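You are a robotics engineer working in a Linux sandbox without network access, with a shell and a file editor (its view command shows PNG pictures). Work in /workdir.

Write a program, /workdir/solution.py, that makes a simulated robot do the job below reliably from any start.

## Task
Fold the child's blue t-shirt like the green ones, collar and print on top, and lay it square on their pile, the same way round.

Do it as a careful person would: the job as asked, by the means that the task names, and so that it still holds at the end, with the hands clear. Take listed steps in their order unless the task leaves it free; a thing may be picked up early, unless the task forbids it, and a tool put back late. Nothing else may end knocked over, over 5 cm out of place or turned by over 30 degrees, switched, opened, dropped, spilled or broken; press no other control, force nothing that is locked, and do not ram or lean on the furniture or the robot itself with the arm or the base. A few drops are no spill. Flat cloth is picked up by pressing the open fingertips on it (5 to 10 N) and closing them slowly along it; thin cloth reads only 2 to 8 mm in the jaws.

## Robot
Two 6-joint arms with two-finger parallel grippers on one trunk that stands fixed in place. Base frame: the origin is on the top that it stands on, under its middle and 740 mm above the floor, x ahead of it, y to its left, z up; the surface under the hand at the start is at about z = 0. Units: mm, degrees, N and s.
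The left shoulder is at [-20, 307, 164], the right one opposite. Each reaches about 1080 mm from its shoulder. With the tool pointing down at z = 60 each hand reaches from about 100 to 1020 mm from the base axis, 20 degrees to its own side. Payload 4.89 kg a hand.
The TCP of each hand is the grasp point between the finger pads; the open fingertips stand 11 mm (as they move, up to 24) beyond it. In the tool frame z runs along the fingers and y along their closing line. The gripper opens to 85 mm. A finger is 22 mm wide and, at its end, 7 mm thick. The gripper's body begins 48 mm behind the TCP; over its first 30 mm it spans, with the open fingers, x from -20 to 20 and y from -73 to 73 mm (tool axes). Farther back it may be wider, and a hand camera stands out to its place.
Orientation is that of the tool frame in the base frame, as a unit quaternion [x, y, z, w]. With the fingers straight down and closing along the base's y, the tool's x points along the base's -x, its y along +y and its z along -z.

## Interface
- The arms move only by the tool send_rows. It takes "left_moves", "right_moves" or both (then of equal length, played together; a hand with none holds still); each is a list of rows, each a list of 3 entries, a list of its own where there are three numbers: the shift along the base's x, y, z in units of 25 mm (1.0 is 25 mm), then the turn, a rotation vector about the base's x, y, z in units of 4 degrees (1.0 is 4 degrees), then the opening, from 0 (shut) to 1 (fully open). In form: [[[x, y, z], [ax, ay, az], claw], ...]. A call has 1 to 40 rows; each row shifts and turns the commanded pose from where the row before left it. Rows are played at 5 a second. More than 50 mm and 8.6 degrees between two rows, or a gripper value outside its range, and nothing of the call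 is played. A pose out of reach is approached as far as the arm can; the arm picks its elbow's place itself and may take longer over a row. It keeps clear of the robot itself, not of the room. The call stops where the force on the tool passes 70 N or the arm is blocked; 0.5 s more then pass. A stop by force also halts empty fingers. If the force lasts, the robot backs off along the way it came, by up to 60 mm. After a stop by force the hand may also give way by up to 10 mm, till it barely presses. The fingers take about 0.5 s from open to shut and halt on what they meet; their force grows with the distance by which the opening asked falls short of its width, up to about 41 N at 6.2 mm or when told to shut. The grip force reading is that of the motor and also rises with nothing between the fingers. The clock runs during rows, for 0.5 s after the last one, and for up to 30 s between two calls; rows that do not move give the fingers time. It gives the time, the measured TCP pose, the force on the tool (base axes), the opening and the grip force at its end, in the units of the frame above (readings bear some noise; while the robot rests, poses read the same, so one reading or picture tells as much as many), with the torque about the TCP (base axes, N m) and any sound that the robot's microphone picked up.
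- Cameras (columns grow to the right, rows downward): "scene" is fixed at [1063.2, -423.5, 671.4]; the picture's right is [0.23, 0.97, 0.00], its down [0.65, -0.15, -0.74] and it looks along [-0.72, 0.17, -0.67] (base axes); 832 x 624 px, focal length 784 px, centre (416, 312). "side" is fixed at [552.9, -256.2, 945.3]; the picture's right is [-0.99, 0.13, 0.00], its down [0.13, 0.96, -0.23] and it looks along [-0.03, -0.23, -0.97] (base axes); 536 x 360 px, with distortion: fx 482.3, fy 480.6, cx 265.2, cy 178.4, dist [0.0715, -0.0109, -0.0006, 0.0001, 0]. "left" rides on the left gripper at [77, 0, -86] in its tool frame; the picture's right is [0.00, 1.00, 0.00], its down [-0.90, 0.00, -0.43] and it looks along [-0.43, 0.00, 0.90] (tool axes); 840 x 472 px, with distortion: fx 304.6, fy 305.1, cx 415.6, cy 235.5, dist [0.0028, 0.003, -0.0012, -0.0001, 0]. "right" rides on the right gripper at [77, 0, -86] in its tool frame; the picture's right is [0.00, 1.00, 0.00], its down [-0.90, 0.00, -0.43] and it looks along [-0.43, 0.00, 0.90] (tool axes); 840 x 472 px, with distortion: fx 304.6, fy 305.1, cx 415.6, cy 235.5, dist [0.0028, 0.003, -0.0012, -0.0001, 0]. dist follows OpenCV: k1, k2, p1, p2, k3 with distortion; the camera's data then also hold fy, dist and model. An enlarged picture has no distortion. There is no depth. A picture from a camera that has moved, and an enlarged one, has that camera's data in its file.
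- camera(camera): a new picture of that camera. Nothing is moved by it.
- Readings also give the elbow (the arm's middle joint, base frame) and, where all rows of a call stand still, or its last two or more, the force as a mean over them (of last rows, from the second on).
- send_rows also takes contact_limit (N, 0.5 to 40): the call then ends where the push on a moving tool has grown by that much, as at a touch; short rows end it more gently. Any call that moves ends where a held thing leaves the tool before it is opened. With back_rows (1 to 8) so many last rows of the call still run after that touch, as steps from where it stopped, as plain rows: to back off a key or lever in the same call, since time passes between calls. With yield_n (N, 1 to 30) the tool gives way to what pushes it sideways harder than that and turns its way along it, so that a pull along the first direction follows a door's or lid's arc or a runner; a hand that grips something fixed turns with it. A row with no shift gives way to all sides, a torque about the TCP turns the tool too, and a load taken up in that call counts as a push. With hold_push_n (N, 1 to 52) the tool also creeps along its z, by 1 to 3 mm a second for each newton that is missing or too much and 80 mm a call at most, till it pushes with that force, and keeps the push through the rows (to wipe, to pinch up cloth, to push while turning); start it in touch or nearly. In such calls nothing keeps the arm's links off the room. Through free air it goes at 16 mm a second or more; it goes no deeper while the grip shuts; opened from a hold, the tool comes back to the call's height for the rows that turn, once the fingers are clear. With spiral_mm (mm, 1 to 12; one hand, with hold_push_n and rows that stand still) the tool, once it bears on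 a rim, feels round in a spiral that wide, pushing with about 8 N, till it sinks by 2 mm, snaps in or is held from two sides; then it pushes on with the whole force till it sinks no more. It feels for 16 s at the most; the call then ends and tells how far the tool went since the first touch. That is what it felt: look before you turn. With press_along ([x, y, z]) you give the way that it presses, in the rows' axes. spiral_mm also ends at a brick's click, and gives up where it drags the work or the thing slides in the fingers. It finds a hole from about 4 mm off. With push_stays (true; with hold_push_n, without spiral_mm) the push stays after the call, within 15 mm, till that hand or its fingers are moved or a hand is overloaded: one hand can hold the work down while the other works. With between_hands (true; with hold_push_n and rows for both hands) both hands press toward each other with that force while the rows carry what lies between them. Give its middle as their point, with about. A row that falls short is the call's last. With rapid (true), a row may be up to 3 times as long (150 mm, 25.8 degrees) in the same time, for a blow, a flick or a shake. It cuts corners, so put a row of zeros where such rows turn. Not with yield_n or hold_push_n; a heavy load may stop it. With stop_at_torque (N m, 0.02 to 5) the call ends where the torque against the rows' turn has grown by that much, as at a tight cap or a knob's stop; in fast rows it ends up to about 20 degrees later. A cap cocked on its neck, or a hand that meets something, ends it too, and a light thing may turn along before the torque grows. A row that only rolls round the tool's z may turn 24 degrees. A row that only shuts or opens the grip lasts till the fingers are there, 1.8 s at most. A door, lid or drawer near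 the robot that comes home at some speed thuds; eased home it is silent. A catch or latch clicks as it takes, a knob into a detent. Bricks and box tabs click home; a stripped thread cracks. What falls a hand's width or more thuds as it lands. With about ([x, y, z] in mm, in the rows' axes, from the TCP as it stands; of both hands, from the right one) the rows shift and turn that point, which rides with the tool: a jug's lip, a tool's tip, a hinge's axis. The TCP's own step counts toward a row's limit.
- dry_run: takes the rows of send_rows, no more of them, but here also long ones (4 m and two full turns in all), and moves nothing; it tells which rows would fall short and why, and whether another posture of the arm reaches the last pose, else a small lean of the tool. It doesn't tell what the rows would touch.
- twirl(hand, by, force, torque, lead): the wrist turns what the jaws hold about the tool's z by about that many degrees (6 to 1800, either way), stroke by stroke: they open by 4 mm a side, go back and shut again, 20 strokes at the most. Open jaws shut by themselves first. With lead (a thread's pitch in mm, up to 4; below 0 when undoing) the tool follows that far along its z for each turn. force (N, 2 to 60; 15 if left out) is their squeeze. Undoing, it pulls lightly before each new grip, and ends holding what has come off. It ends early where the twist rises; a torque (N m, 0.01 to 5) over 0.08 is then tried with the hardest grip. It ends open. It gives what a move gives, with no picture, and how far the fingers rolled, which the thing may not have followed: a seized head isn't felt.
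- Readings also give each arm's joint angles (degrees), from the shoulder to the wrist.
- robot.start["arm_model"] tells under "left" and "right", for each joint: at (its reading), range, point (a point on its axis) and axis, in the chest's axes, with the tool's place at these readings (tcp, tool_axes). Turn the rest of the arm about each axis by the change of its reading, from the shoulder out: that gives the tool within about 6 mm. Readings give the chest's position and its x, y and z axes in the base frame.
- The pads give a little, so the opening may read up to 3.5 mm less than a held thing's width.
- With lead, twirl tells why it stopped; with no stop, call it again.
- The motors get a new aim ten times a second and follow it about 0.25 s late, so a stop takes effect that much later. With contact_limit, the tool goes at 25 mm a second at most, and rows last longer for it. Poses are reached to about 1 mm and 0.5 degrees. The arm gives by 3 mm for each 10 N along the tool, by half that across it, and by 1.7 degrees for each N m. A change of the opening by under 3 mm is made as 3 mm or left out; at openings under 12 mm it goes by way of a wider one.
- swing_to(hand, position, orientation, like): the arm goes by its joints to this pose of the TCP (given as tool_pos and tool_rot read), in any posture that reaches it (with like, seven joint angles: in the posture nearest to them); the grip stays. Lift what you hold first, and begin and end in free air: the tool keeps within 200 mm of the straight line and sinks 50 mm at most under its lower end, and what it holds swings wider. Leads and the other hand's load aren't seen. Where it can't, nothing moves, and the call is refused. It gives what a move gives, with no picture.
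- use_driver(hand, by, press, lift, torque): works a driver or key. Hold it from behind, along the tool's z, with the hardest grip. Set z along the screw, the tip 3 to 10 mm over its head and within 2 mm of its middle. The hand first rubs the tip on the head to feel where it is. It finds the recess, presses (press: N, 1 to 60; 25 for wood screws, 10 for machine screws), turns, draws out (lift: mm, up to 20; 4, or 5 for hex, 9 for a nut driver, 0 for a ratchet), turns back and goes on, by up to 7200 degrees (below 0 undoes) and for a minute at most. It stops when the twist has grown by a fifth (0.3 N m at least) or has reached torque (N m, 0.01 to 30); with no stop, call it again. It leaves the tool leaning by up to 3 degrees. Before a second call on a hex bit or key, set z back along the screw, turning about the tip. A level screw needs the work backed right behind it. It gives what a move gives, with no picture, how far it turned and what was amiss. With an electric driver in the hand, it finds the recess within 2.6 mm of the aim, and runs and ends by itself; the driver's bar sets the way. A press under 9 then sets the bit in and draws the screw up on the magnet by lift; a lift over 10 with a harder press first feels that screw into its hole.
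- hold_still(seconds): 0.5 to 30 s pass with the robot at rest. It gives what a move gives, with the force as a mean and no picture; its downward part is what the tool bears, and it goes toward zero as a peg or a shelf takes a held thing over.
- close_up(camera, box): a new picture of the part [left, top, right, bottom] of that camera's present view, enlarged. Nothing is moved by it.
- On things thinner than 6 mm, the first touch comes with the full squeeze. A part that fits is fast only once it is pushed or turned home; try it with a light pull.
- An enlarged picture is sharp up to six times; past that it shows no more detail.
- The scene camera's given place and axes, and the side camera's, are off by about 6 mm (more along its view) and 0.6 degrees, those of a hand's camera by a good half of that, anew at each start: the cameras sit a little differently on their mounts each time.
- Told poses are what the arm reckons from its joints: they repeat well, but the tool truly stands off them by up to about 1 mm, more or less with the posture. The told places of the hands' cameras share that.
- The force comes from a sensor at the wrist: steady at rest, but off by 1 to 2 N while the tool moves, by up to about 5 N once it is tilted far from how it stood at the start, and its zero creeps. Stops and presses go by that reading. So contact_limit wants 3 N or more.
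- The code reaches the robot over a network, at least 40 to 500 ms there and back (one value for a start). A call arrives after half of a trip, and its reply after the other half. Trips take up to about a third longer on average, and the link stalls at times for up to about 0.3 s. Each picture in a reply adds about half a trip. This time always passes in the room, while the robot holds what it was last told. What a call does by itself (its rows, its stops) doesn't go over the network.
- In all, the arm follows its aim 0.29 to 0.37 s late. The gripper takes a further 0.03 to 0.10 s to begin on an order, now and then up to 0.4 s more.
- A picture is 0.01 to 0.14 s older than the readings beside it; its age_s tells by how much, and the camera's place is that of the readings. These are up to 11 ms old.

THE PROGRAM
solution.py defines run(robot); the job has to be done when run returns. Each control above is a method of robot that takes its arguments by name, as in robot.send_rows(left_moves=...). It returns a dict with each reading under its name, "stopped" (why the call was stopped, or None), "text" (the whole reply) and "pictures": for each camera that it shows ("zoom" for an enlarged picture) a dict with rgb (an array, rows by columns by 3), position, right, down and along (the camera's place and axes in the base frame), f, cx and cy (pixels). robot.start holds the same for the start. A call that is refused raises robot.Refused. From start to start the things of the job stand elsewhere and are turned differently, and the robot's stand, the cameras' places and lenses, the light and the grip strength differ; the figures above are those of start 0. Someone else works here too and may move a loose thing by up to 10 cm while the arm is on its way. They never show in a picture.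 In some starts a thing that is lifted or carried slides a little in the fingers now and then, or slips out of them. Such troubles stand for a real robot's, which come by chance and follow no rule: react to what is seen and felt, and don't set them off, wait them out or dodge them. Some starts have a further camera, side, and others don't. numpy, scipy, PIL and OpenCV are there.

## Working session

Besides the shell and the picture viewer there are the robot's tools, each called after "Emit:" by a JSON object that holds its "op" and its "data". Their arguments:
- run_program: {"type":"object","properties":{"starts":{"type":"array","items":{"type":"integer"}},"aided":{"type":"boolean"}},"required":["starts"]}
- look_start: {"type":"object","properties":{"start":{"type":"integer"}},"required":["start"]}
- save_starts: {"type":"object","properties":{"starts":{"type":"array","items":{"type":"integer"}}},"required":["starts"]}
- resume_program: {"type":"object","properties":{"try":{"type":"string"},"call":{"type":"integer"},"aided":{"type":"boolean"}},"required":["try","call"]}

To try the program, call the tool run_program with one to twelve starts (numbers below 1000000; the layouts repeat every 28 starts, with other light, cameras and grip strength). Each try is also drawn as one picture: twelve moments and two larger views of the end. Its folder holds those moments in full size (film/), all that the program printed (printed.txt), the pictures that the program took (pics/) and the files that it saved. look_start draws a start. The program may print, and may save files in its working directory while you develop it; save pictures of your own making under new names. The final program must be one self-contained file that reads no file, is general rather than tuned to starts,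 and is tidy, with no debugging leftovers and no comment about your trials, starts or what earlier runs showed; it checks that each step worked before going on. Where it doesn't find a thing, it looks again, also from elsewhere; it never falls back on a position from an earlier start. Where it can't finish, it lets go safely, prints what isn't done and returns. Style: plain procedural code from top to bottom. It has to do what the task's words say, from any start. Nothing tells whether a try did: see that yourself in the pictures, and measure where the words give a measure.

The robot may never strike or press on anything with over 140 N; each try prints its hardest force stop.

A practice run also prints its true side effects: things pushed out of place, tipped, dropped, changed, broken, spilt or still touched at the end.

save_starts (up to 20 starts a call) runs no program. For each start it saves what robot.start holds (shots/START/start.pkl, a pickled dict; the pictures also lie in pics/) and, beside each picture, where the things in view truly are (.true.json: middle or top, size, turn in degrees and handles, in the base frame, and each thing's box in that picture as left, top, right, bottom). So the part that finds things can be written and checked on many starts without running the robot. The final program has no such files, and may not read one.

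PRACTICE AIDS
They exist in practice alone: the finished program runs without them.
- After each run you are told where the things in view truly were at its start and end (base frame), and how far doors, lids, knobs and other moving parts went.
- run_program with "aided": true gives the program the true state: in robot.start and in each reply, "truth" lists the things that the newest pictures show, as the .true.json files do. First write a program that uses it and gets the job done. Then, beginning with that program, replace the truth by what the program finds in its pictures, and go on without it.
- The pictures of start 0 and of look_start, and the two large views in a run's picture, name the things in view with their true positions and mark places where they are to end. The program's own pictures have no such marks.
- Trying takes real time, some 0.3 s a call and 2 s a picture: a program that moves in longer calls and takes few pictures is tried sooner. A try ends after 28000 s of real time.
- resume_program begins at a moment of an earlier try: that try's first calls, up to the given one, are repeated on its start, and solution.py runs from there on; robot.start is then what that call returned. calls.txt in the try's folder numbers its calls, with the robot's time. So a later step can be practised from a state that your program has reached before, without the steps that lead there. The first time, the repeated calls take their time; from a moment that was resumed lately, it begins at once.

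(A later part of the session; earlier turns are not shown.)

```bash
cd /workdir && cat src/b_see.py
```

```text
# ---------------------------------------------------------------- seeing

CELL = 2.0
GRID = np.stack(np.meshgrid(np.arange(-150, 1000, CELL), np.arange(-900, 800, CELL), indexing="ij"), -1)
UNSEEN, OTHER, TABLE, BLUE, GREEN, PRINT = range(6)
PILE_HEIGHT = 42.0
ROUNDED_EDGES = 8.0


def project(picture, points):
    """Pixels of points in the base frame (not a number where out of sight), and their depth."""
    ray = points - picture["position"]
    depth = ray @ picture["along"]
    x, y = [ray @ picture[axis] / np.where(depth > 20, depth, np.nan) for axis in ("right", "down")]
    k1, k2, p1, p2, k3 = picture.get("dist", np.zeros(5))
    r2 = x * x + y * y
    stretch = np.where(r2 < 4, 1 + k1 * r2 + k2 * r2 ** 2 + k3 * r2 ** 3, np.nan)
    x, y = (x * stretch + 2 * p1 * x * y + p2 * (r2 + 2 * x * x),
            y * stretch + 2 * p2 * x * y + p1 * (r2 + 2 * y * y))
    return np.stack([picture["cx"] + picture["f"] * x, picture["cy"] + picture.get("fy", picture["f"]) * y], -1), depth


def disc(radius):
    return cv2.getStructuringElement(cv2.MORPH_ELLIPSE, (2 * int(radius) + 1,) * 2)


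def grown(mask, radius):
    return cv2.dilate(mask.astype(np.uint8), disc(radius)) > 0


def shrunk(mask, radius):
    return ~grown(~mask, radius)


def classify(picture):
    """A label for each pixel, by its colour next to that of the smooth, bright table."""
    log = np.log(cv2.GaussianBlur(picture["rgb"].astype(np.float32), (0, 0), 0.9) + 4)
    light = log.mean(2)
    rough = cv2.blur(np.hypot(cv2.Sobel(light, -1, 1, 0), cv2.Sobel(light, -1, 0, 1)) / 8, (7, 7))
    tint = log[..., [0, 2]] - log[..., 1:2]
    plain = (rough < np.percentile(rough, 45)) & (np.abs(tint).max(2) < 0.22)
    plain &= light >= np.percentile(light[plain], 60)
    light = light - np.median(light[plain])
    red, blue = np.moveaxis(tint - np.median(tint[plain], 0), 2, 0)
    labels = np.full(light.shape, OTHER, np.uint8)
    labels[(np.maximum(np.abs(red), np.abs(blue)) < 0.06) & (light > -0.7) & (rough < 0.03)] = TABLE
    labels[(red - blue > 0.13) & (red > -0.03) & (light > -0.45) | (red > 0.4) & (light > -0.9)] = PRINT
    labels[(red < -0.08) & (blue < -0.2) & (light > -1.7)] = GREEN
    labels[(blue - red > 0.28) & (blue > 0.05) & (light > -1.7)] = BLUE
    fingers = light < -1.35
    fingers[:int(picture["cy"]) + 40] = False
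    labels[grown(grown(shrunk(fingers, 3), 3), 14) & (labels != BLUE) & (labels != GREEN)] = UNSEEN
    return labels


def hide_robot(labels, picture, hand):
    """Mark as unseen what the arms and the mast cover in the picture of this hand."""
    shapes = [part(arm_shape(arm, now.pose[arm][None])[0], slice(5 if arm == hand else None)) for arm in HANDS]
    for starts, ends, radii in [(s[0], e[0], r) for s, e, r in shapes] + [MAST]:
        for start, end, radius in zip(starts, ends, radii):
            points = np.linspace(start, end, 2 + int(np.linalg.norm(end - start) / 20))
            points = points[points[:, 2] > 0.7 * radius]
            for point, pixel, depth in zip(points, *project(picture, points)):
                if depth > radius and np.isfinite(pixel).all():
                    size = picture["f"] * (radius + 6) * np.linalg.norm(point - picture["position"]) / depth ** 2
                    cv2.circle(labels, tuple(int(v) for v in pixel), int(size), UNSEEN, -1)


def ground(points, margin=0.0):
    """The height of what lies under the points: the table or, within the margin of it, the pile."""
    return PILE_HEIGHT * (outside(now.pile, points) < margin)


def under_cloth(points):
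    """The height at which spread cloth lies; draped over the pile it slopes down from the pile's edges."""
    return now.draped * PILE_HEIGHT * np.clip(1 - outside(now.pile, points) / 60, 0, 1)


def top_view(hand, height):
    """A new picture of this hand's camera as a map of labels, for things at this height."""
    picture = now.robot.camera(camera=hand)["pictures"][hand]
    labels = classify(picture)
    hide_robot(labels, picture, hand)
    pixels = project(picture, np.dstack([GRID, np.broadcast_to(height, GRID.shape[:2])]))[0]
    pixels = np.nan_to_num(pixels, nan=-9).astype(np.float32)
    view = cv2.remap(labels, pixels[..., 0], pixels[..., 1], cv2.INTER_NEAREST)
    keep(picture, hand, height, view)  #D
    return view


def merged(first, second):
    return np.where(first == UNSEEN, second, first)


def largest(mask):
    parts, count = ndimage.label(mask)
    return parts == 1 + np.argmax(np.bincount(parts.ravel())[1:]) if count else mask


def garment(view, colour):
    """The cells of the largest thing of this colour on the table, with its print."""
    cloth = (view == colour) & (outside(now.table, GRID) < 90)
    cloth = largest(grown(shrunk(cloth, 1), 1))
    prints, _ = ndimage.label(grown(view == PRINT, 4) & (outside(now.table, GRID) < -5))
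    own, others = [np.bincount(prints[mask], minlength=prints.max() + 1)
                   for mask in (cloth, view == (GREEN if colour == BLUE else BLUE))]
    touching = (own > 8 * others)[prints] & (prints > 0) & (view == PRINT) & grown(cloth, 25)
    return largest(ndimage.binary_fill_holes(shrunk(grown(cloth | grown(touching, 2), 3), 3)))


def area(mask):
    return mask.sum() * CELL ** 2


def rectangle(points, near_angle):
    """The least rectangle round the points, its length lying nearest to this angle."""
    middle, size, angle = cv2.minAreaRect(points.astype(np.float32))
    quarters = int(np.round(wrap(near_angle - angle) / 90))
    box = frame(middle, wrap(angle + 90 * quarters))
    box.length, box.width = size[::-1] if quarters % 2 else size
    return box


def fit_table(view):
    """The rectangle that takes in the most table and the least floor."""
    view, points = view[::3, ::3], GRID[::3, ::3]
    votes = np.where(view == TABLE, 1.0, np.where(view == OTHER, -1.0, 0.0))
    votes[(view == GREEN) | (view == PRINT)] = -0.2
    votes[np.linalg.norm(points - [200, 0], axis=-1) < 150] = 1
    points, votes = points[votes != 0], votes[votes != 0]
    step, half, best = 6.0, 220, None
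    for angle in np.arange(0, 90, 0.75):
        axes = frame((200, 0), angle)
        across, along = [np.round(v / step).astype(int) + half for v in measure(axes, points)]
        sums = np.bincount(across * 2 * half + along, votes, 4 * half ** 2).reshape(2 * half, -1)
        low, high = [half - 20, half - 20], [half + 20, half + 20]
        for k in (0, 1) * 3:
            strip = 0.01 + (sums[low[0]:high[0]].sum(0) if k else sums[:, low[1]:high[1]].sum(1))
            high[k] = half + 1 + np.argmax(np.cumsum(strip[half:]))
            low[k] = half - 1 - np.argmax(np.cumsum(strip[half - 1::-1]))
        score = sums[low[0]:high[0], low[1]:high[1]].sum()
        if best is None or score > best[0]:
            table = frame(place(axes, *((np.add(low, high) - 1) / 2 - half) * step), angle)
            table.width, table.length = np.subtract(high, low) * step
            best = score, table
    return best[1]


def camera_pose(spot, height, yaw=0.0, tilt=25.0):
    """The pose at which a hand's camera stands over the spot; at a tilt of 25 it looks straight down."""
    return np.r_[spot + 23 * toward(yaw), height, yaw, -tilt * toward(yaw), OPEN]


def survey(height):
    """A map of all that lies before the robot, seen by both hands."""
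    view = np.zeros(GRID.shape[:2], np.uint8)
    for x, tilt in ((480, 25), (560, 0)):
        travel({hand: eased(hand, camera_pose(np.array([x, y]), 430, tilt=tilt))[0]
                for hand, y in zip(HANDS, (230, -330))})
        for hand in HANDS:
            view = merged(view, top_view(hand, height))
    return view


def view_from(spot, height, yaw=0.0):
    """The map that the better placed hand sees from over the spot."""
    choices = []
    for hand in HANDS:
        pose, lean = eased(hand, camera_pose(spot, 380, yaw))
        score = min(arm_room(hand, pose[None])[0], 14) - lean + 0.02 * SIDE[hand] * spot[1]
        choices.append((score, hand, pose))
    _, hand, pose = max(choices, key=lambda choice: choice[0])
    travel({hand: pose})
    return top_view(hand, height)


def look(colour, near, height):
    """Look at a garment from above, and from further places till its whole outline is seen."""
    for _ in range(4):
        view = np.zeros(GRID.shape[:2], np.uint8)
        for offset in ((40, 0), (200, 0), (-90, 0)):
            view = merged(view, view_from(near + offset, height))
            mask = garment(view, colour)
            if area(mask) < 8000 or np.linalg.norm(GRID[mask].mean(0) - near) > 130:
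                break
            if area(grown(mask, 3) & (view == UNSEEN) & (from_feet(GRID) > 25)) < 150 or offset[0] < 0:
                return SimpleNamespace(view=view, mask=mask, points=GRID[mask],
                                       print=GRID[mask & (view == PRINT)])
        if area(mask) < 8000:
            mask = garment(survey(height), colour)
        if area(mask) >= 4000:
            near = GRID[mask].mean(0)
    raise Unfinished("the %s is not to be seen" % ("blue shirt" if colour == BLUE else "pile of green shirts"))


def look_at_shirt(near, thickness):
    return look(BLUE, near, thickness + under_cloth(GRID))


def look_at_pile(near):
    """The pile's rectangle, with 'along' pointing to its collar, away from its print."""
    seen = look(GREEN, near, PILE_HEIGHT - 8)
    if len(seen.print) < 100:
        raise Unfinished("the print on the pile is not to be seen")
    pile = rectangle(seen.points, angle_of(seen.points.mean(0) - seen.print.mean(0)))
    pile.width, pile.length = pile.width + ROUNDED_EDGES, pile.length + ROUNDED_EDGES
    return pile
```

```bash
cd /workdir && cat src/c_shape.py
```

```text
# ---------------------------------------------------------------- the shirt's shape

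HALF_OUTLINE = np.array([(0, 0), (80, 0), (157, 0), (157, 130), (157, 255), (205, 258), (237, 325),
                         (135, 385), (50, 425), *itertools.product((0, 80), range(70, 400, 70))], float)
OUTLINE = np.vstack([HALF_OUTLINE, HALF_OUTLINE * [-1, 1]])


def farthest(points, direction, depth=3.0):
    """The middle of the points that lie farthest in a direction."""
    extent = points @ direction
    return points[extent > extent.max() - depth].mean(0)


def sleeves_of_heap(seen):
    """Tips and inward directions of the sleeves, left then right, where the heap fans out from its print."""
    if len(seen.print) < 40:
        return None
    apex = farthest(seen.print, unit(seen.print.mean(0) - seen.points.mean(0)), 30)
    rays = seen.points - apex
    distance = np.linalg.norm(rays, axis=1)
    bearing = wrap(angle_of(rays) - angle_of(rays.mean(0)))
    far = distance > 165
    if far.sum() < 100 or not 50 < np.ptp(bearing[far]) < 125:
        return None
    sleeves = []
    for side in (1, -1):
        lobe = far & (side * bearing > (side * bearing[far]).max() - 11)
        if not 175 < distance[lobe].max() < 275:
            return None
        end = seen.points[lobe & (distance > distance[lobe].max() - 35)].mean(0)
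        inward = unit(apex - end)
        sleeves.append((end - inward * ((end - seen.points[lobe]) @ inward).max(), angle_of(inward)))
    return sleeves


def sleeves_of_spread(seen, site):
    """The same for a shirt that lies roughly spread on its site."""
    upper = seen.points[measure(site, seen.points)[1] > 200]
    if len(upper) < 100:
        return None
    tips = [farthest(upper, side * site.across) for side in (-1, 1)]
    if np.linalg.norm(tips[1] - tips[0]) < 350:
        return None
    return [(tip, angle_of(upper[np.linalg.norm(upper - tip, axis=1) < 60].mean(0) - tip)) for tip in tips]


def hem_of(seen, site):
    """Axes in the middle of the hem, with its width, if the hem lies straight and free."""
    left, right = [farthest(seen.points, side * site.across - site.along, 2) for side in (-1, 1)]
    hem = frame((left + right) / 2, angle_of(right - left) + 90)
    hem.width = np.linalg.norm(right - left)
    across, along = measure(hem, seen.points)
    filled = ((np.abs(across) < hem.width / 2) & (along > 0) & (along < 100)).sum() * CELL ** 2 / (100 * hem.width + 1)
    note("hem", hem.origin, hem.angle, hem.width, filled, along.min())  #D
    return hem if 255 < hem.width < 345 and filled > 0.85 and along.min() > -35 else None


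def edge_at(points, axes, across, side=1):
    """How far along the axes the cloth reaches at this place across them (with side -1, backward)."""
    offsets, along = measure(axes, points)
    near = np.abs(offsets - across) < 6
    return side * (side * along[near]).max() if near.any() else np.nan


def body_of(seen, site):
    """Axes from the middle of the hem to that of the shoulders, and how far the two points of the neck reach."""
    hem = np.mean([farthest(seen.points, side * site.across - site.along, 2) for side in (-1, 1)], 0)
    along = (seen.points - hem) @ site.along
    body = frame(hem, angle_of(seen.points[along > 0.58 * along.max()].mean(0) - hem))
    across, along = measure(body, seen.points)
    neck = [along[np.abs(across - side * 50) < 22].max(initial=0) for side in (-1, 1)]
    body.length, body.uneven = np.mean(neck), np.ptp(neck)
    return body


def follow(axes, before, after, side):
    """The axes, moved as the hem corner and the shoulder on this side have moved from one look to the next."""
    old, new = [np.array([farthest(seen.points, side * axes.across + slant * axes.along) for slant in (-1, 0.5)])
                for seen in (before, after)]
    old_axes, new_axes = [frame(marks.mean(0), angle_of(marks[1] - marks[0])) for marks in (old, new)]
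    return frame(place(new_axes, *measure(old_axes, axes.origin)), axes.angle + wrap(new_axes.angle - old_axes.angle))


def lies_flat(seen, site):
    """Whether the shirt lies on its face at its full length, with its collar and both shoulders out."""
    hem = hem_of(seen, site)
    if hem is None or len(seen.print) > 40:
        return False
    body = body_of(seen, site)
    across = measure(body, seen.points)[0]
    note("spread", body.origin, body.angle, body.length, body.uneven, across.min(), across.max(), area(seen.mask))  #D
    return (body.length > 412 - 14 * now.draped and body.uneven < 12 + 6 * now.draped
            and hem.width > 280 and min(-across.min(), across.max()) > 170)


def site_for(angle):
    """The best place to spread the shirt with its collar pointing at this angle: axes at the hem, with a merit.

    Where the table is too small, the shirt's upper half is draped over the pile.
    """
    middles = np.stack(np.meshgrid(np.arange(250, 520, 5.0), np.arange(-200, 201, 5.0)), -1).reshape(-1, 2)
    axes = frame(-212 * toward(angle), angle)
    cloth = middles[:, None] + place(axes, *OUTLINE.T)
    from_pile = outside(now.pile, cloth)
    sleeves = from_pile[:, np.abs(OUTLINE[:, 0]) > 200].min(1)
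    merit = (np.min([10 - outside(now.table, cloth).max(1), from_feet(cloth).min(1) - 45], 0).clip(max=45)
             + 0.3 * from_pile.min(1).clip(0, 50) + 0.15 * sleeves.clip(0, 70)
             - 0.02 * np.abs(middles[:, 0] - 390) - 0.0006 * middles[:, 1] ** 2
             - 0.08 * abs(wrap(now.pile.angle + 180 - angle)) - 0.25 * abs(angle) * (1 + (from_pile.min(1) < -15)))
    pick = np.argmax(merit)
    site = frame(middles[pick] + axes.origin, angle)
    site.merit, site.draped = merit[pick], bool(from_pile[pick].min() < -15)
    return site
```

```bash
cd /workdir && cat src/d_hold.py
```

```text
# ---------------------------------------------------------------- holding cloth

def grip(spot, closing, opening, thickness, way, lean=(0, 0), turns=(0,)):
    """A pinch and the way to carry it.

    The jaws close along the angle 'closing', or turned from it by one of 'turns'.
    A waypoint is (place, height, lean, turn of the wrist since the pinch).
    """
    fingers = spot + np.outer([-1, 1], toward(closing)) * opening / 2
    height = max(ground(fingers, 10).max(), under_cloth(spot)) + thickness
    poses = [np.r_[spot, height, 0, lean, opening]]
    poses += [np.r_[point, z, turn, tilt, 0] for point, z, tilt, turn in way]
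    return SimpleNamespace(way=np.array(poses), closing=closing, turns=turns)


def on_one_level(choices, opening):
    """The first of these (spot, closing angle) pairs at which no fingertip is near an edge of the pile."""
    def margin(choice):
        reach = opening / 2 + 7
        distance = outside(now.pile, place(frame(*choice), *np.meshgrid([-11, 11], [-reach, 0, reach])))
        return min(max(distance.min() - 10, -distance.max() - 2), 0)
    return max(choices, key=margin)


def ways_for(hand, job):
    """The few best ways for this hand to carry out a grip: their costs, the eased ways and the plain ones."""
    found = []
    for turn, flip in itertools.product(job.turns, (90, -90)):
        plain = job.way.copy()
        plain[:, 3] += job.closing + turn + flip
        roll = arm_shape(hand, plain)[2]
        plain[:, 3] -= 360 * SIDE[hand] * np.round((roll.max() + roll.min()) / 720)
        way, leans = zip(*[eased(hand, pose, None if i else job.closing + turn + 90) for i, pose in enumerate(plain)])
        way = np.array(way)
        cost = 0.15 * abs(turn) + 0.15 * leans[0] + 0.15 * np.mean(leans)
        found.append((min(arm_room(hand, way).min(), 14) - cost, cost, way, plain))
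    return [entry[1:] for entry in sorted(found, key=lambda entry: -entry[0])[:4]]


def relaxed(plan):
    """A plan for two hands, with as little lean and twist added as gives both arms room at every waypoint."""
    plain = np.array([plan[hand] for hand in HANDS])
    count, sideways = plain.shape[1], toward(plain[:, 0, 3])
    added, chance = np.zeros((2, count, 3)), np.random.default_rng(0)
    for step in np.geomspace(12, 1, 60):
        tries = added + step * chance.normal(size=(12, 2, 1, 3)) * (chance.random((12, 2, 1, 3)) < 0.6)
        tries[0] = added
        tries[:, :, 0, 0] = 0
        tries[:, :, 0, 1:] = sideways * (tries[:, :, 0, 1:] * sideways).sum(-1, keepdims=True)
        poses = plain + np.pad(tries, ((0, 0), (0, 0), (0, 0), (3, 1)))
        room = rooms(dict(zip(HANDS, poses.swapaxes(0, 1).reshape(2, -1, 7)))).reshape(3, -1, count)
        kinks = tries - ndimage.uniform_filter1d(added, 3, axis=1, mode="nearest")
        cost = (np.minimum(room - 18, 0) ** 2).sum(0) + (0.01 * tries ** 2 + 0.4 * kinks ** 2).sum((1, 3))
        added = tries[cost.argmin(0), :, np.arange(count)].swapaxes(0, 1)
    return dict(zip(HANDS, plain + np.pad(added, ((0, 0), (0, 0), (3, 1)))))


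def merit_of(plan, cost):
    count = len(next(iter(plan.values())))
    least = rooms(sample({hand: plan.get(hand, [PARK[hand]] * count) for hand in HANDS}, 20)).min()
    return min(least, 14) + 0.05 * min(least, 80) + 2 * min(least, 0) - cost


def plan_grips(*jobs, close=False):
    """Share one or two grips out to the hands. Gives each hand's way, and the plan's merit.

    For grips that lie close together the hands' leans are fitted to each other.
    """
    found = []
    for hands in itertools.permutations(HANDS, len(jobs)):
        for choice in itertools.product(*[ways_for(hand, job) for hand, job in zip(hands, jobs)]):
            costs, ways, plain = zip(*choice)
            plan = dict(zip(hands, ways))
            found.append((merit_of(plan, sum(costs)), plan, sum(costs), dict(zip(hands, plain))))
    found.sort(key=lambda entry: -entry[0])
    merit, plan = found[0][:2]
    for _, _, cost, plain in found[:5 * close]:
        if merit < 5 - cost:
            fitted = relaxed(plain)
            merit, plan = max((merit, plan), (merit_of(fitted, cost), fitted), key=lambda entry: entry[0])
    note("plan", merit, *[(hand, way[0], way[-1]) for hand, way in plan.items()])  #D
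    return plan, merit


def still_there(plan, seen):
    """Whether the hands' cameras, close above their spots, see the shirt where it was seen before."""
    for hand, way in plan.items():
        view = top_view(hand, 8 + under_cloth(GRID))
        near = (np.linalg.norm(GRID - way[0][:2], axis=-1) < 90) & (view != UNSEEN) & (seen.view != UNSEEN)
        bare = shrunk((view == TABLE) | (view == GREEN), 2)
        wrong = near & (bare & shrunk(seen.mask, 7) | (view == BLUE) & ~grown(seen.mask, 11))
        note("still", hand, area(wrong), area(near))  #D
        if area(wrong) > 900:
            return False
    return True


def along_fingers(pose, distance):
    return rotation(pose[None]).apply([0, 0, distance])[0]


def pinch(plan, seen):
    """Press the open fingertips on the cloth and close them. Tells whether every hand has cloth."""
    spots = {}
    for hand, way in plan.items():
        corner = 11 * np.sin(np.radians(np.linalg.norm(way[0][4:6])))
        spots[hand] = changed(way[0], along_fingers(way[0], FINGERTIP - finger_reach(way[0][6])) + [0, 0, corner])
    if not travel({hand: changed(spot, (0, 0, 70)) for hand, spot in spots.items()}) or not still_there(plan, seen):
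        return False
    move({hand: [spot] for hand, spot in spots.items()}, pace=25)
    for rows in (3, 4, 6, 8):
        move({hand: [now.pose[hand]] * rows for hand in plan}, hold_push_n=7, press_along=[0, 0, -1])
        if min(now.reply[hand + "_ft_force"][2] for hand in plan) > 3.5:
            break
    opening = max(spot[6] for spot in spots.values())
    steps = [share * opening for share in (0.7, 0.45) if share * opening > 13] + [0]
    move({hand: [changed(now.pose[hand], along_fingers(now.pose[hand], finger_reach(opening) - finger_reach(step)), step)
                 for step in steps] for hand in plan})
    if all(holds(hand) for hand in plan):
        return True
    release(plan)
    return False


def release(plan):
    """Open the jaws and draw the fingers out of the cloth."""
    ways = {}
    for hand, way in plan.items():
        opened = changed(now.pose[hand], opening=way[0][6])
        back = along_fingers(opened, -30)
        ways[hand] = [opened, changed(opened, back + [0, 0, 8]), changed(opened, back + [0, 0, 60])]
    move(ways)


def carry(plan, first=1, last=None, pace=35.0):
    return move({hand: way[first:last] for hand, way in plan.items()}, pace)


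def put_down(plan, backward):
    """After a mishap, lower what is still held along the rest of its way, or back along the way it came."""
    at = np.argmin(sum(np.linalg.norm(way[:, :3] - now.pose[hand][:3], axis=1) for hand, way in plan.items()))
    ways = {hand: way[max(at - 1, 0)::-1] if backward else way[min(at + 1, len(way) - 1):] for hand, way in plan.items()}
    move({hand: [changed(pose, (0, 0, 4), 0) for pose in way] for hand, way in ways.items()})


def stretch(plan, at):
    """Draw the hands apart, by way of waypoint 'at', till the cloth is taut; they then stay as far apart."""
    middle = np.mean([now.pose[hand][:2] for hand in HANDS], 0)
    outward = {hand: np.r_[unit(now.pose[hand][:2] - middle), 0] for hand in HANDS}
    move({hand: [way[at], changed(way[at], 22 * outward[hand])] for hand, way in plan.items()}, pace=10, contact_limit=3)
    for hand, way in plan.items():
        way[at:, :3] += outward[hand] * ((now.pose[hand][:3] - way[at, :3]) @ outward[hand] - 4)
    return all(holds(hand) for hand in HANDS)


def lay_out(plan, taut_at):
    """Lift, stretch and lay down what both hands hold. Tells whether they kept hold of it."""
    kept = carry(plan, 1, taut_at, 45) and stretch(plan, taut_at) and carry(plan, taut_at + 1, pace=40)
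    if not kept:
        put_down(plan, backward=False)
    release(plan)
    return kept


def fold(plan, pace):
    """Carry a fold through, or take it back if a hand loses its cloth. Tells which."""
    kept = carry(plan, pace=pace)
    if not kept:
        put_down(plan, backward=True)
    release(plan)
    return kept
```

```bash
cd /workdir && head -c 29000 src/e_steps.py
```

```text
# ---------------------------------------------------------------- the steps of the job

UPRIGHT = (0, 0)


def sleeve_plan(sleeves, site, tries):
    """Lift the shirt by its sleeves and lay it down hem first, face down."""
    tips = np.array([tip for tip, _ in sleeves])
    raised = PILE_HEIGHT * site.draped
    turn = wrap(site.angle - 90 - angle_of(tips[1] - tips[0]))
    halfway = frame((tips.mean(0) + place(site, 0, 40)) / 2, site.angle - turn / 2)
    jobs = []
    for side, (tip, inward) in zip((-1, 1), sleeves):
        spot = tip + (17 + 4 * tries) * toward(inward)
        twist = wrap(site.angle + 90 * side - inward - turn) + turn
        way = [(spot, 130, UPRIGHT, 0), (place(halfway, side * 135, 0), 290, UPRIGHT, twist / 2),
               (place(site, side * 170, 40), 365, UPRIGHT, twist)]
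        way += [(place(site, side * 214, along), z, UPRIGHT, twist)
                for along, z in ((40, 365), (55, 276), (110, 191 + raised / 2), (270, 36 + raised), (350, 12 + raised))]
        jobs.append(grip(spot, inward, 44, 10, way, turns=(0, -30, 30, -60, 60, 90)))
    return plan_grips(*jobs)


def hem_plan(hem, site, hang, tries):
    """Lift the hem, till the collar tips over or till the whole shirt hangs, then draw the shirt out flat."""
    raised = PILE_HEIGHT * site.draped
    start = measure(site, hem.origin)[1]
    if hang:
        course = [(start + 120, 280), (270, 440 + raised), (340, 440 + raised), (330, 395 + raised),
                  (270, 312 + 0.7 * raised), (60, 60), (10, 8)]
    else:
        top = 292 + 0.8 * raised
        course = [(start + 90, 200), (start + 190, top - 20), (start + 270, top), (start + 352, top - 10),
                  (start + 210, top - 25), (140, 165), (50, 50), (10, 8)]
    jobs = []
    for side in (-1, 1):
        spot = place(hem, side * (hem.width / 2 - 19), 11 + 4 * tries)
        way = [(spot, 60, UPRIGHT, 0)]
        for step, (along, z) in enumerate(course[:2] + course[1:]):
            point = place(site, side * (hem.width / 2 - (22 if step < 2 else 4)), along)
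            way.append((point, z + (z < 100) * ground(point, 25), UPRIGHT, wrap(site.angle - hem.angle)))
        jobs.append(grip(spot, hem.angle, 28 + 5 * tries, 4, way))
    return plan_grips(*jobs)


def open_out(seen, site):
    """Open the shirt out by its sleeves. Gives the site on which it was laid."""
    for tries in range(4):
        sleeves = site and sleeves_of_spread(seen, site) or sleeves_of_heap(seen)
        if not sleeves:
            raise Unfinished("the shirt's sleeves are not to be found")
        choices = [(each, *sleeve_plan(sleeves, each, tries)) for each in map(site_for, (-75, -60, -15, 0, 15, 60, 75))]
        chosen, plan, _ = max(choices, key=lambda choice: choice[0].merit + choice[2])
        note("site", chosen.origin, chosen.angle, chosen.merit, chosen.draped)  #D
        if pinch(plan, seen):
            now.draped = chosen.draped
            lay_out(plan, 4)
            return chosen
        seen = look_at_shirt(seen.points.mean(0), 12)
    raise Unfinished("the shirt's sleeves could not be picked up")


def spread_shirt(near):
    """Get the shirt to lie flat on its face. Gives its site and the last look at it."""
    site, seen = None, look_at_shirt(near, 12)
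    for _ in range(2):
        site, laid, misses = open_out(seen, site), 0, 0
        while True:
            seen = look_at_shirt(place(site, 0, 230), 5)
            if laid and lies_flat(seen, site):
                return site, seen
            hem = hem_of(seen, site)
            if hem is None or laid == 3 or misses == 4:
                break
            plan, _ = hem_plan(hem, site, laid > 0, misses)
            if pinch(plan, seen):
                lay_out(plan, 4)
                laid, misses = laid + 1, 0
            else:
                misses += 1
    raise Unfinished("the shirt could not be spread flat")


def flap_grip(body, side, points, half_width, tries):
    """Take the flap by the outermost of these points and lay it over the fold line."""
    outward, opening = side * body.across, 28 + 5 * tries
    points = points[outside(now.table, points) < 0]
    choices = []
    for turn, slant in itertools.product((0, 90), (0, -25, 25, -50, 50)):
        direction = toward(angle_of(outward) + slant)
        choices.append((farthest(points, direction) - (10 + 4 * tries) * direction, angle_of(outward) + turn))
    spot, closing = on_one_level(choices, opening)
    across, along = measure(body, spot)
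    line = place(body, side * half_width, along)
    low, high = under_cloth(spot), under_cloth(line)
    radius = np.hypot(side * across - half_width, high - low) - 4
    end = line - (radius + 2) * outward
    landing = max(under_cloth(end), ground(end, 25)) + 10
    way = [(line + (spot - line) * np.cos(arc) if arc < np.pi / 2 else line + (line - end) * np.cos(arc),
            0.85 * radius * np.sin(arc) + np.interp(arc, [0, np.pi / 2, np.pi], [low + 4, high + 7, landing]),
            15 * arc / np.pi * outward, 0) for arc in np.radians([35, 70, 105, 140, 180])]
    return grip(spot, closing, opening, 4, way, turns=(0, -25, 25))


def fold_side(body, seen, side):
    """Fold in all that lies beyond the fold line on one side. Gives the body's axes and the last look."""
    for tries in range(5):
        across, along = measure(body, seen.points)
        jobs = []
        for zone, half_width in ((np.abs(along - 28) < 5, now.pile.width / 2 - 7), (along > 235, now.pile.width / 2 - 2)):
            beyond = (side * across[zone]).max() - half_width if zone.any() else 0
            note("beyond", side, beyond)  #D
            if beyond > 22:
                jobs.append(flap_grip(body, side, seen.points[zone], half_width, tries))
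        if not jobs:
            return body, seen
        plan, _ = plan_grips(*jobs)
        if pinch(plan, seen):
            fold(plan, 25)
        before, seen = seen, look_at_shirt(place(body, 0, 230), 7)
        body = follow(body, before, seen, -side)
        note("body", body.origin, body.angle)  #D
    raise Unfinished("a side of the shirt could not be folded in")


def half_plan(points, body, tries):
    """Lay the hem on the shoulders, so that the shirt gets the pile's length."""
    line = body.length - now.pile.length - 7
    across, along = measure(body, points)
    lower = np.percentile(across[along < 60], [1, 99])
    upper = np.percentile(across[np.abs(along - 2 * line + 40) < 30], [1, 99]).mean()
    jobs = []
    for side, edge in zip((-1, 1), lower):
        offset = edge - side * 24
        start = edge_at(points, body, offset, -1) + 15 + 4 * tries
        spot, end = place(body, offset, start), place(body, offset - lower.mean() + upper, 2 * line - start)
        way = [(spot + (end - spot) * (1 - np.cos(arc)) / 2,
                0.8 * (line - start) * np.sin(arc) + np.interp(arc, [0, np.pi], [6, ground(end, 25) + 20]),
                -35 * arc / np.pi * body.along, 0) for arc in np.radians(np.arange(15, 181, 15))]
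        jobs.append(grip(spot, body.angle, 32 + 5 * tries, 5, way))
    return plan_grips(*jobs, close=True)


def fold_in_half(axes, seen):
    """Fold the strip across. Gives the last look."""
    for tries in range(4):
        body = body_of(seen, axes)
        note("strip", body.origin, body.angle, body.length, body.uneven)  #D
        if body.length < 300:
            return seen
        plan, _ = half_plan(seen.points, body, tries)
        if pinch(plan, seen):
            fold(plan, 35)
        seen = look_at_shirt(place(axes, 0, 300), 15)
    raise Unfinished("the shirt could not be folded in half")


def packet_of(seen, collar_angle):
    """Axes in the middle of the folded shirt's fold, pointing to its collar, with its width and length."""
    box = rectangle(seen.points, collar_angle)
    across, along = measure(box, seen.points)
    left, right = np.percentile(across[np.abs(along - along.min() - 40) < 20], [0.5, 99.5])
    ends = [place(box, u, edge_at(seen.points, box, u, -1)) for u in (left + 25, right - 25)]
    packet = frame(np.mean(ends, 0), angle_of(ends[1] - ends[0]) + 90)
    packet.width, packet.length = right - left, box.length
    note("packet", packet.origin, packet.angle, packet.width, packet.length, box.angle, box.width, area(seen.mask))  #D
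    return packet


def turnover_plan(packet, tries):
    """Lift the folded shirt by the corners of its fold, and lay it on the pile with its other side up.

    It hangs free on the way. Its collar brushes over the pile's edge and is laid down first.
    """
    goal = frame(place(now.pile, 0, now.pile.length / 2), now.pile.angle + 180)
    turn = wrap(goal.angle - packet.angle)
    drop, opening = now.pile.length, 36 + 5 * tries
    high = PILE_HEIGHT + drop + 20
    course = [(-20, drop), (-20, drop - 22), (0, drop - 26), (25, drop - 32), (50, drop - 46), (75, drop - 64),
              (95, drop - 82), (115, drop - 101), (135, drop - 121), (160, drop - 147), (185, drop - 174),
              (drop - 26, 32), (drop - 12, 14)]
    jobs = []
    for side in (-1, 1):
        edge = packet.width / 2
        choices = [(place(packet, side * (edge - inset), 14 + 4 * tries), packet.angle) for inset in (26, 16, 36, 46)]
        choices += [(place(packet, side * (edge - 14), along), packet.angle + 90) for along in (18, 30)]
        spot, closing = on_one_level(choices, opening)
        offset = measure(packet, spot)[0]
        way = [(place(packet, offset, along), z + ground(spot, 40), UPRIGHT, 0)
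               for along, z in ((18, 30), (26, 60), (45, 105), (70, 150), (95, 195))]
        for share in np.linspace(0, 1, 16):
            axes = frame((1 - share) * place(packet, 0, 130) + share * place(goal, 0, -20), packet.angle + share * turn)
            way.append((place(axes, offset, 0), high, UPRIGHT, share * turn))
        for along, z in course:
            while side == nearer_side(goal) and out_of_reach(place(goal, offset, along)):
                along -= 3
            way.append((place(goal, offset, along), PILE_HEIGHT + z, -20 * np.clip(along / drop, 0, 1) * goal.along, turn))
        jobs.append(grip(spot, closing, opening, 10, way))
    return plan_grips(*jobs, close=True)


def far_shoulder():
    return SHOULDER[:2] * [1, -np.sign(now.pile.origin[1])]


def nearer_side(goal):
    return np.sign(measure(goal, far_shoulder())[0])


def out_of_reach(point):
    return np.linalg.norm(point - far_shoulder()) > 1040


def lay_on_pile(axes, seen):
    """Bring the folded shirt onto the pile. Gives the last look."""
    for tries in range(4):
        plan, _ = turnover_plan(packet_of(seen, axes.angle), tries)
        if pinch(plan, seen):
            carry(plan, 1, 22, 35)
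            keep(now.robot.camera(camera="scene")["pictures"]["scene"], "scene", 0, seen.view)  #D
            carry(plan, 22, 30, pace=25)
            keep(now.robot.camera(camera="scene")["pictures"]["scene"], "scene", 0, seen.view)  #D
            carry(plan, 30, pace=25)
            keep(now.robot.camera(camera="scene")["pictures"]["scene"], "scene", 0, seen.view)  #D
            release(plan)
            return look(BLUE, now.pile.origin, PILE_HEIGHT + 14)
        seen = look_at_shirt(seen.points.mean(0), 15)
    raise Unfinished("the folded shirt could not be picked up")


def find_things():
    """Find the table and the pile. Gives the rough place of the blue shirt."""
    view = survey(0.0)
    now.table = fit_table(view)
    found = {}
    for colour in (GREEN, BLUE):
        mask = garment(view, colour)
        found[colour] = GRID[mask].mean(0) if area(mask) > 3000 else np.array([250.0, 0])
    now.pile = look_at_pile(found[GREEN])
    note("table", now.table.origin, now.table.angle, now.table.width, now.table.length)  #D
    note("pile", now.pile.origin, now.pile.angle, now.pile.width, now.pile.length)  #D
    return found[BLUE]


def run(robot):
    robot = logged(robot)  #D
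    now.robot, now.reply, now.draped = robot, robot.start, False
    now.pose = {hand: read_pose(hand, OPEN) for hand in HANDS}
    try:
        site, seen = spread_shirt(find_things())
        body, seen = fold_side(body_of(seen, site), seen, -1)
        body, seen = fold_side(body, seen, 1)
        seen = fold_in_half(body, seen)
        lay_on_pile(body, seen)
    except Unfinished as reason:
        print("Not done: %s." % reason)
    travel({})
```

```bash
cd /workdir && cat src/z_dev.py && cat dev/build.py && cat dev/ed.py && cat dev/kv.py && cat dev/kk.py && cat dev/endv2.py && cat dev/mock2.py && ls runs && ls dev
```

```text
def _f(x):
    if isinstance(x, (list, tuple)): return "(" + " ".join(_f(v) for v in x) + ")"
    if isinstance(x, np.ndarray): return _f(x.tolist())
    if isinstance(x, (float, np.floating)): return "%.0f" % x if abs(x) > 9.5 else "%.1f" % x
    return str(x)
def note(*a):
    with open("log.txt", "a") as f: f.write(" ".join(_f(x) for x in a) + "\n")
COLS = np.array([(0,0,0),(70,70,70),(200,200,200),(220,120,40),(40,160,40),(60,220,255)], np.uint8)
def keep(picture, hand, height, view):
    import pickle, sys
    k = now.__dict__.setdefault("k", 0); now.k += 1
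    fr = sys._getframe(2); names = []
    while fr and len(names) < 6: names.append(fr.f_code.co_name); fr = fr.f_back
    tag = names[0] if names[0] in ("survey", "still_there", "felt_pivot") else next((n for n in names if n not in ("view_from", "look", "look_at_shirt")), "x")
    pic = dict(picture); pic["rgb"] = cv2.imencode(".jpg", picture["rgb"], [1, 96])[1]
    pickle.dump(dict(pic=pic, hand=hand, pose=dict(now.pose), pile=now.pile, table=now.table, draped=now.draped, view=cv2.imencode(".png", view)[1],
                     height=float(np.min(height))), open("k_%03d_%s.pkl" % (k, tag), "wb"))
    note("  pic", k, tag, hand)
class logged:
    def __init__(s, robot): s.r = robot; s.start = robot.start; s.Refused = robot.Refused; s.n = 0
    def send_rows(s, **kw):
        import time; t = time.time(); r = s.r.send_rows(**kw); s.n += 1
        note("  #%d t=%.1f real %.0f" % (s.n, r["time"], time.time() - t), *[(h[0], r[h + "_tool_pos"], "w%.1f" % r[h + "_width"], "F", r[h + "_ft_force"], "off%.0f" % np.linalg.norm(read_pose(h, 0)[:3] - now.pose[h][:3])) for h in HANDS if h + "_moves" in kw], (r["stopped"] or "")[:110])
        return r
    def camera(s, **kw):
        r = s.r.camera(**kw); s.n += 1
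        for th in r.get("truth", []):
            if "blue" in th["name"]: note("   T", th["own_corners"] + [th["neck"]], "%.2f" % th["lies_open"], th["top_z"])
        return r
    def __getattr__(s, name): s.n += 1; return getattr(s.r, name)
import sys,glob,re
final='final' in sys.argv
src=''.join(open(f).read() for f in sorted(glob.glob('/workdir/src/[a-y]_*.py')))
if final: src=''.join(l for l in src.splitlines(True) if not l.rstrip().endswith('#D'))
else: src+=open('/workdir/src/z_dev.py').read()
out=next((a for a in sys.argv[1:] if a.endswith('.py')),'/workdir/solution.py')
open(out,'w').write(src); compile(src,'s','exec'); print(out,len(src.splitlines()),'lines')
def sub(path, old, new):
    path='/workdir/src/'+path; s=open(path).read(); assert s.count(old)==1,(path,old,s.count(old)); open(path,'w').write(s.replace(old,new))
def between(path, a, b, new):
    path='/workdir/src/'+path; s=open(path).read(); i=s.index(a); j=s.index(b,i) if b else len(s); open(path,'w').write(s[:i]+new+s[j:])
"""kv.py RUN [starts...] [-a] [-r k1,k2]: contact sheet of ortho views kept by the program"""
import sys; sys.path.insert(0,'/workdir/dev')
from t_see import *
def load(f):
    d=pickle.load(open(f,'rb')); d['pic']['rgb']=cv2.imdecode(d['pic']['rgb'],1); d['view']=cv2.imdecode(d['view'],0); return d
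def ortho(p,c,half,z,n=380):
    xs=c[0]+np.linspace(half,-half,n); ys=c[1]+np.linspace(half,-half,n)
    G=np.stack(np.meshgrid(xs,ys,indexing='ij'),-1)
    q=np.nan_to_num(project(p,np.dstack([G,np.full((n,n),z)]))[0],nan=-9).astype(np.float32)
    im=cv2.remap(p['rgb'][...,::-1].copy(),q[...,0],q[...,1],1)
    return im,lambda P:(int(round((c[1]+half-P[1])/(2*half)*(n-1))),int(round((c[0]+half-P[0])/(2*half)*(n-1))))
def tile(f,n=380):
    d=load(f); now.table=d['table']; now.pile=d['pile']
    m=garment(d['view'],GREEN if f.endswith('look_at_pile.pkl') else BLUE)
    P=GRID[m] if m.any() else d['pic']['position'][None,:2]
    c=(P.min(0)+P.max(0))/2; half=max(190,np.ptp(P,axis=0).max()/2+45)
    im,to=ortho(d['pic'],c,half,d['height'],n)
    for cn in cv2.findContours(m.astype(np.uint8),0,1)[0]:
        for q in cn[::4,0]: cv2.circle(im,to(GRID[q[1],q[0]]),0,(0,0,255),-1)
    if d['pile'] is not None: b=d['pile']; cv2.polylines(im,[np.array([to(place(b,a*b.width/2,e*b.length/2)) for a,e in((1,1),(1,-1),(-1,-1),(-1,1))])],True,(255,0,255),1)
    cv2.putText(im,f.split('start')[-1].replace('/k_',' ')[:-4][:26]+' %d,%d'%tuple(c),(3,13),0,.42,(0,0,0),3);cv2.putText(im,f.split('start')[-1].replace('/k_',' ')[:-4][:26]+' %d,%d'%tuple(c),(3,13),0,.42,(0,255,255),1)
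    return im
def sheet(rows,out='/workdir/tmp/m.jpg'):
    w=max(len(r) for r in rows); z=rows[0][0]*0
    cv2.imwrite(out,np.vstack([np.hstack(r+[z]*(w-len(r))) for r in rows]),[1,88])
if __name__=='__main__':
    a=sys.argv[1:]; run=a[0]; starts=[x for x in a[1:] if x[0]!='-']
    dirs=[f'/workdir/runs/{run}_start{s}' for s in starts] or sorted(glob.glob(f'/workdir/runs/{run}_start*'))
    n=int(next((x[2:] for x in a if x[:2]=='-n'),270)); W=1900//n; rows=[]
    for d in dirs:
        fs=sorted(glob.glob(d+'/k_*.pkl'))
        fs=[f for f in fs if 'survey' not in f and ('-a' in a or not any(t in f for t in('still_there','look_at_pile','felt_pivot')))]
        for x in a:
            if x[:2]=='-l': fs=fs[-int(x[2:]):]
        t=[tile(f,n) for f in fs]
        rows+=[t[i:i+W] for i in range(0,len(t),W)]
    sheet(rows)
"""kk.py SIZE PERROW run:start:k,k,k ..."""
import sys; sys.path.insert(0,'/workdir/dev')
from kv import *
n=int(sys.argv[1]); W=int(sys.argv[2]); t=[]
for a in sys.argv[3:]:
    run,s,ks=a.split(':')
    for k in ks.split(','): t.append(tile(glob.glob(f'/workdir/runs/{run}_start{s}/k_{int(k):03d}_*.pkl')[0],n))
sheet([t[i:i+W] for i in range(0,len(t),W)])
"""endv2.py RUN starts: last hand-camera view (ortho, large) + last film picture"""
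import sys; sys.path.insert(0,'/workdir/dev')
from kv import *
run=sys.argv[1]; rows=[]
for s in sys.argv[2:]:
    d=f'/workdir/runs/{run}_start{s}'
    f=sorted(glob.glob(d+'/k_*.pkl'))[-1]; k=load(f); b=k['pile']
    im,to=ortho(k['pic'],b.origin,190,50,460)
    for e,c in((0,(255,0,255)),(15,(0,255,255))):
        cv2.polylines(im,[np.array([to(place(b,a*(b.width/2+e),g*(b.length/2+e))) for a,g in((1,1),(1,-1),(-1,-1),(-1,1))])],True,c,1)
    cv2.putText(im,s,(5,20),0,.7,(0,0,255),2)
    fs=sorted(glob.glob(d+'/film/*'))
    rows.append([im]+[cv2.resize(cv2.imread(x),(614,460)) for x in fs[-2:]])
cv2.imwrite('/workdir/tmp/m.jpg',np.vstack([np.hstack(r) for r in rows]),[1,90])
import sys; sys.path.insert(0,'/workdir/dev')
from t_see import *
from scipy.spatial.transform import Rotation as Rot
import sol
V='-v' in sys.argv
LOG=[]
def nt(*a):
    LOG.append(a)
    if V: print(' ',*[sol._f(x) for x in a])
sol.note=nt; sol.keep=lambda *a:0; sol.logged=lambda r:r
def layout(n):
    f=f'/workdir/tmp/lay{n}.pkl'
    if os.path.exists(f): return pickle.load(open(f,'rb'))
    m=n if glob.glob(f'/workdir/runs/00[67]_start{n}') else 20 if n==22 else 7
    pics=[geo.load(f) for f in sorted(glob.glob(f'/workdir/runs/00[67]_start{m}/pics/00[2356]_[lr]*.png'))]
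    v=np.zeros(GRID.shape[:2],np.uint8)
    for p in pics: v=merged(v,vw(p,0.))
    table=fit_table(v); b,g=truth(n)
    pile=frame(np.mean([x['centre'][:2] for x in g],0),g[-1]['yaw']+90) if g else frame((126,-210),144)
    pile.width,pile.length=185,224
    heap=None
    if n==2:
        now.table=table; p=min(pics,key=lambda p:np.linalg.norm(p['position'][:2]-b['centre'][:2]-np.array([60,0]))); s=seen_of(vw(p,12.)); heap=(s.points,s.print)
    r=dict(table=table,pile=pile,c=np.array(b['own_corners'])[2:,:2],heap=heap); pickle.dump(r,open(f,'wb')); return r
def ax(c): return frame(c.mean(0),angle_of(c[1]-c[0]))
def cells(p): return np.round((np.asarray(p)-[-150,-900])/2).astype(int)
def poly(v,pts,c): cv2.fillPoly(v,[cells(pts)[:,::-1].astype(np.int32)],int(c))
def sym(h): h=np.array(h,float); return np.vstack([h,h[::-1]*[-1,1]])
def rect(b): return [place(b,a*b.width/2,d*b.length/2) for a,d in((1,1),(1,-1),(-1,-1),(-1,1))]
def daisy(v,p): cv2.circle(v,tuple(int(x) for x in cells(p)[::-1]),18,PRINT,-1)
FULL=[(157,0),(157,255),(205,258),(240,325),(135,385),(50,430),(0,415)]; STRIP=[(87,0),(94,400),(50,430),(0,415)]
class R:
    class Refused(Exception): pass
    def __init__(s,n):
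        s.start=pickle.load(open(f'/workdir/shots/{n}/start.pkl','rb')); s.r=dict(s.start); s.L=layout(n); s.stage=0; s.rooms={}; s.rows=0; s.pics=0; s.prev=None
    def view(s):
        s.pics+=1
        v=np.full(GRID.shape[:2],OTHER,np.uint8); L=s.L; poly(v,rect(L['table']),TABLE); poly(v,rect(L['pile']),GREEN); daisy(v,place(L['pile'],0,-42))
        if s.stage==0:
            L2=layout(2)
            for pts,c in zip(L2['heap'],(BLUE,PRINT)):
                m=np.zeros(v.shape,bool); q=cells(place(ax(L['c']),*measure(ax(L2['c']),pts))); m[q[:,0],q[:,1]]=1; v[shrunk(grown(m,1),1)]=c
            return v
        site=s.site; P=lambda h:place(site,*np.array(h,float).T)
        if s.stage==1: poly(v,P(sym([(147,100),(155,300),(220,330),(200,380),(0,380)])),BLUE); daisy(v,place(site,0,350))
        if s.stage==2: poly(v,P(sym(FULL)),BLUE)
        if s.stage==3: poly(v,P(FULL+[(-u,w) for u,w in STRIP[::-1]]),BLUE)
        if s.stage==4: poly(v,P(sym(STRIP)),BLUE)
        if s.stage==5: poly(v,P(sym([(92,200),(92,428)])),BLUE)
        if s.stage==6: poly(v,rect(L['pile']),BLUE); daisy(v,place(L['pile'],0,-42))
        return v
    def camera(s,**kw): return {'pictures':{'scene':None}}
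    def send_rows(s,**kw):
        r=dict(s.r); fr=sys._getframe(2); who=fr.f_code.co_name
        for h in HANDS:
            rows=kw.get(h+'_moves')
            if not rows: continue
            assert 1<=len(rows)<=40; json.dumps(rows)
            if 'contact_limit' in kw: rows=rows[:-2]
            for d,a,g in rows:
                assert np.linalg.norm(d)<=2 and np.linalg.norm(a)*4<=8.6 and 0<=g<=1,(d,a,g,who)
                r[h+'_tool_pos']=(np.array(r[h+'_tool_pos'])+np.array(d)*25).round(2).tolist()
                r[h+'_tool_rot']=(Rot.from_rotvec(np.radians(np.array(a)*4))*Rot.from_quat(r[h+'_tool_rot'])).as_quat().tolist()
                r[h+'_width']=max(85*g,3)
            n=len(rows)
        if who=='release': s.stage+=1
        r['stopped']='touch' if 'contact_limit' in kw else None
        s.rows+=n; r['time']+=0.6+0.2*n; s.r=r; r['left_ft_force']=r['right_ft_force']=[0,0,7 if 'hold_push_n' in kw else 0]; return r
_move=sol.move
def mv(ways,pace=45.,**o):
    r=now.robot; who=sys._getframe(1).f_code.co_name; k=len(next(iter(ways.values())))
    sm=sample({h:[now.pose[h],*ways.get(h,[now.pose[h]]*k)] for h in HANDS})
    key=(r.stage,'tr' if who=='travel' else 'op'); r.rooms[key]=min(r.rooms.get(key,99),rooms(sm).min())
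    ok=_move(ways,pace,**o)
    if who=='release': r.stage+=1
    return ok
sol.move=mv
sol.top_view=lambda h,z: now.robot.view()
_sp=sol.spread_shirt; _lo=sol.lay_out
def lo(plan,t):
    now.robot.site=sys._getframe(1).f_locals.get('chosen') or now.robot.site; return _lo(plan,t)
sol.lay_out=lo
if __name__=='__main__':
  layout(2)
  for n in [int(a) for a in sys.argv[1:] if a[0]!='-'] or range(28):
    r=R(n); LOG.clear(); t=time.process_time(); sol.run(r)
    print(n,'st',r.stage,'site',sol._f([r.site.origin,r.site.angle,int(r.site.draped)]),'T%.0f cpu%.0f pics%d'%(r.r['time'],time.process_time()-t,r.pics),'op',[int(r.rooms.get((k,'op'),99)) for k in range(7)],'tr',[int(r.rooms.get((k,'tr'),99)) for k in range(7)],'plans',[int(a[1]) for a in LOG if a[0]=='plan'][-5:],flush=True)
003_start1
004_start1
005_start1
005_start10
005_start19
005_start4
006_start12
006_start15
006_start16
006_start18
006_start2
006_start20
006_start21
006_start23
006_start27
006_start5
006_start6
006_start9
007_start14
007_start15
007_start16
007_start2
007_start25
007_start7
009_start1
009_start113
009_start141
009_start29
009_start57
009_start85
010_start1
010_start113
010_start141
010_start29
010_start57
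010_start85
011_start1
011_start113
011_start141
011_start29
011_start57
011_start85
012_start1
012_start113
012_start141
012_start29
012_start57
012_start85
013_start1
013_start113
013_start141
013_start29
013_start57
013_start85
014_start1
014_start15
014_start20
014_start5
014_start7
014_start9
015_start1
015_start17
015_start20
015_start3
015_start7
015_start9
build.py
col0.py
diag.py
e1.py
e10.py
e2.py
e3.py
e4.py
e5.py
e6.py
e7.py
e8.py
e9.py
ed.py
endv.py
endv2.py
fitk.py
geo.py
heapv.py
kin.py
kk.py
kv.py
lib0.py
lib1.py
mapB.py
maps.py
mk.py
mock1.py
mock2.py
mont.py
op1s.py
place0.py
relax0.py
siteB.py
siteB2.py
sol.py
study.py
survey.py
t_flat.py
t_see.py
tab0.py
views.py
```

```bash
cd /workdir && export OMP_NUM_THREADS=1 OPENBLAS_NUM_THREADS=1 && python dev/kv.py 015 1 17 20 9 3 -n235 && cp tmp/m.jpg tmp/m1.jpg && python dev/endv2.py 015 1 20 9 && ls runs/015_start20 runs/015_start20/film | head -80
```

```text
runs/015_start20:
calls.txt
film
film.png
k_000_survey.pkl
k_001_survey.pkl
k_002_survey.pkl
k_003_survey.pkl
k_004_look_at_pile.pkl
k_005_spread_shirt.pkl
k_006_still_there.pkl
k_007_still_there.pkl
k_008_spread_shirt.pkl
k_009_spread_shirt.pkl
k_010_still_there.pkl
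k_011_still_there.pkl
k_012_spread_shirt.pkl
k_013_spread_shirt.pkl
k_014_still_there.pkl
k_015_still_there.pkl
k_016_fold_side.pkl
k_017_fold_side.pkl
k_018_still_there.pkl
k_019_still_there.pkl
k_020_fold_side.pkl
k_021_still_there.pkl
k_022_fold_side.pkl
k_023_still_there.pkl
k_024_still_there.pkl
k_025_fold_in_half.pkl
k_026_still_there.pkl
k_027_still_there.pkl
k_028_lay_on_pile.pkl
k_029_still_there.pkl
k_030_still_there.pkl
k_031_run.pkl
k_032_run.pkl
k_033_run.pkl
k_034_lay_on_pile.pkl
log.txt
pics
printed.txt
solution.py

runs/015_start20/film:
00_0s.png
01_33s.png
02_51s.png
03_62s.png
04_83s.png
05_109s.png
06_131s.png
07_160s.png
08_195s.png
09_218s.png
10_251s.png
11_269s.png
```

View /workdir/tmp/m1.jpg

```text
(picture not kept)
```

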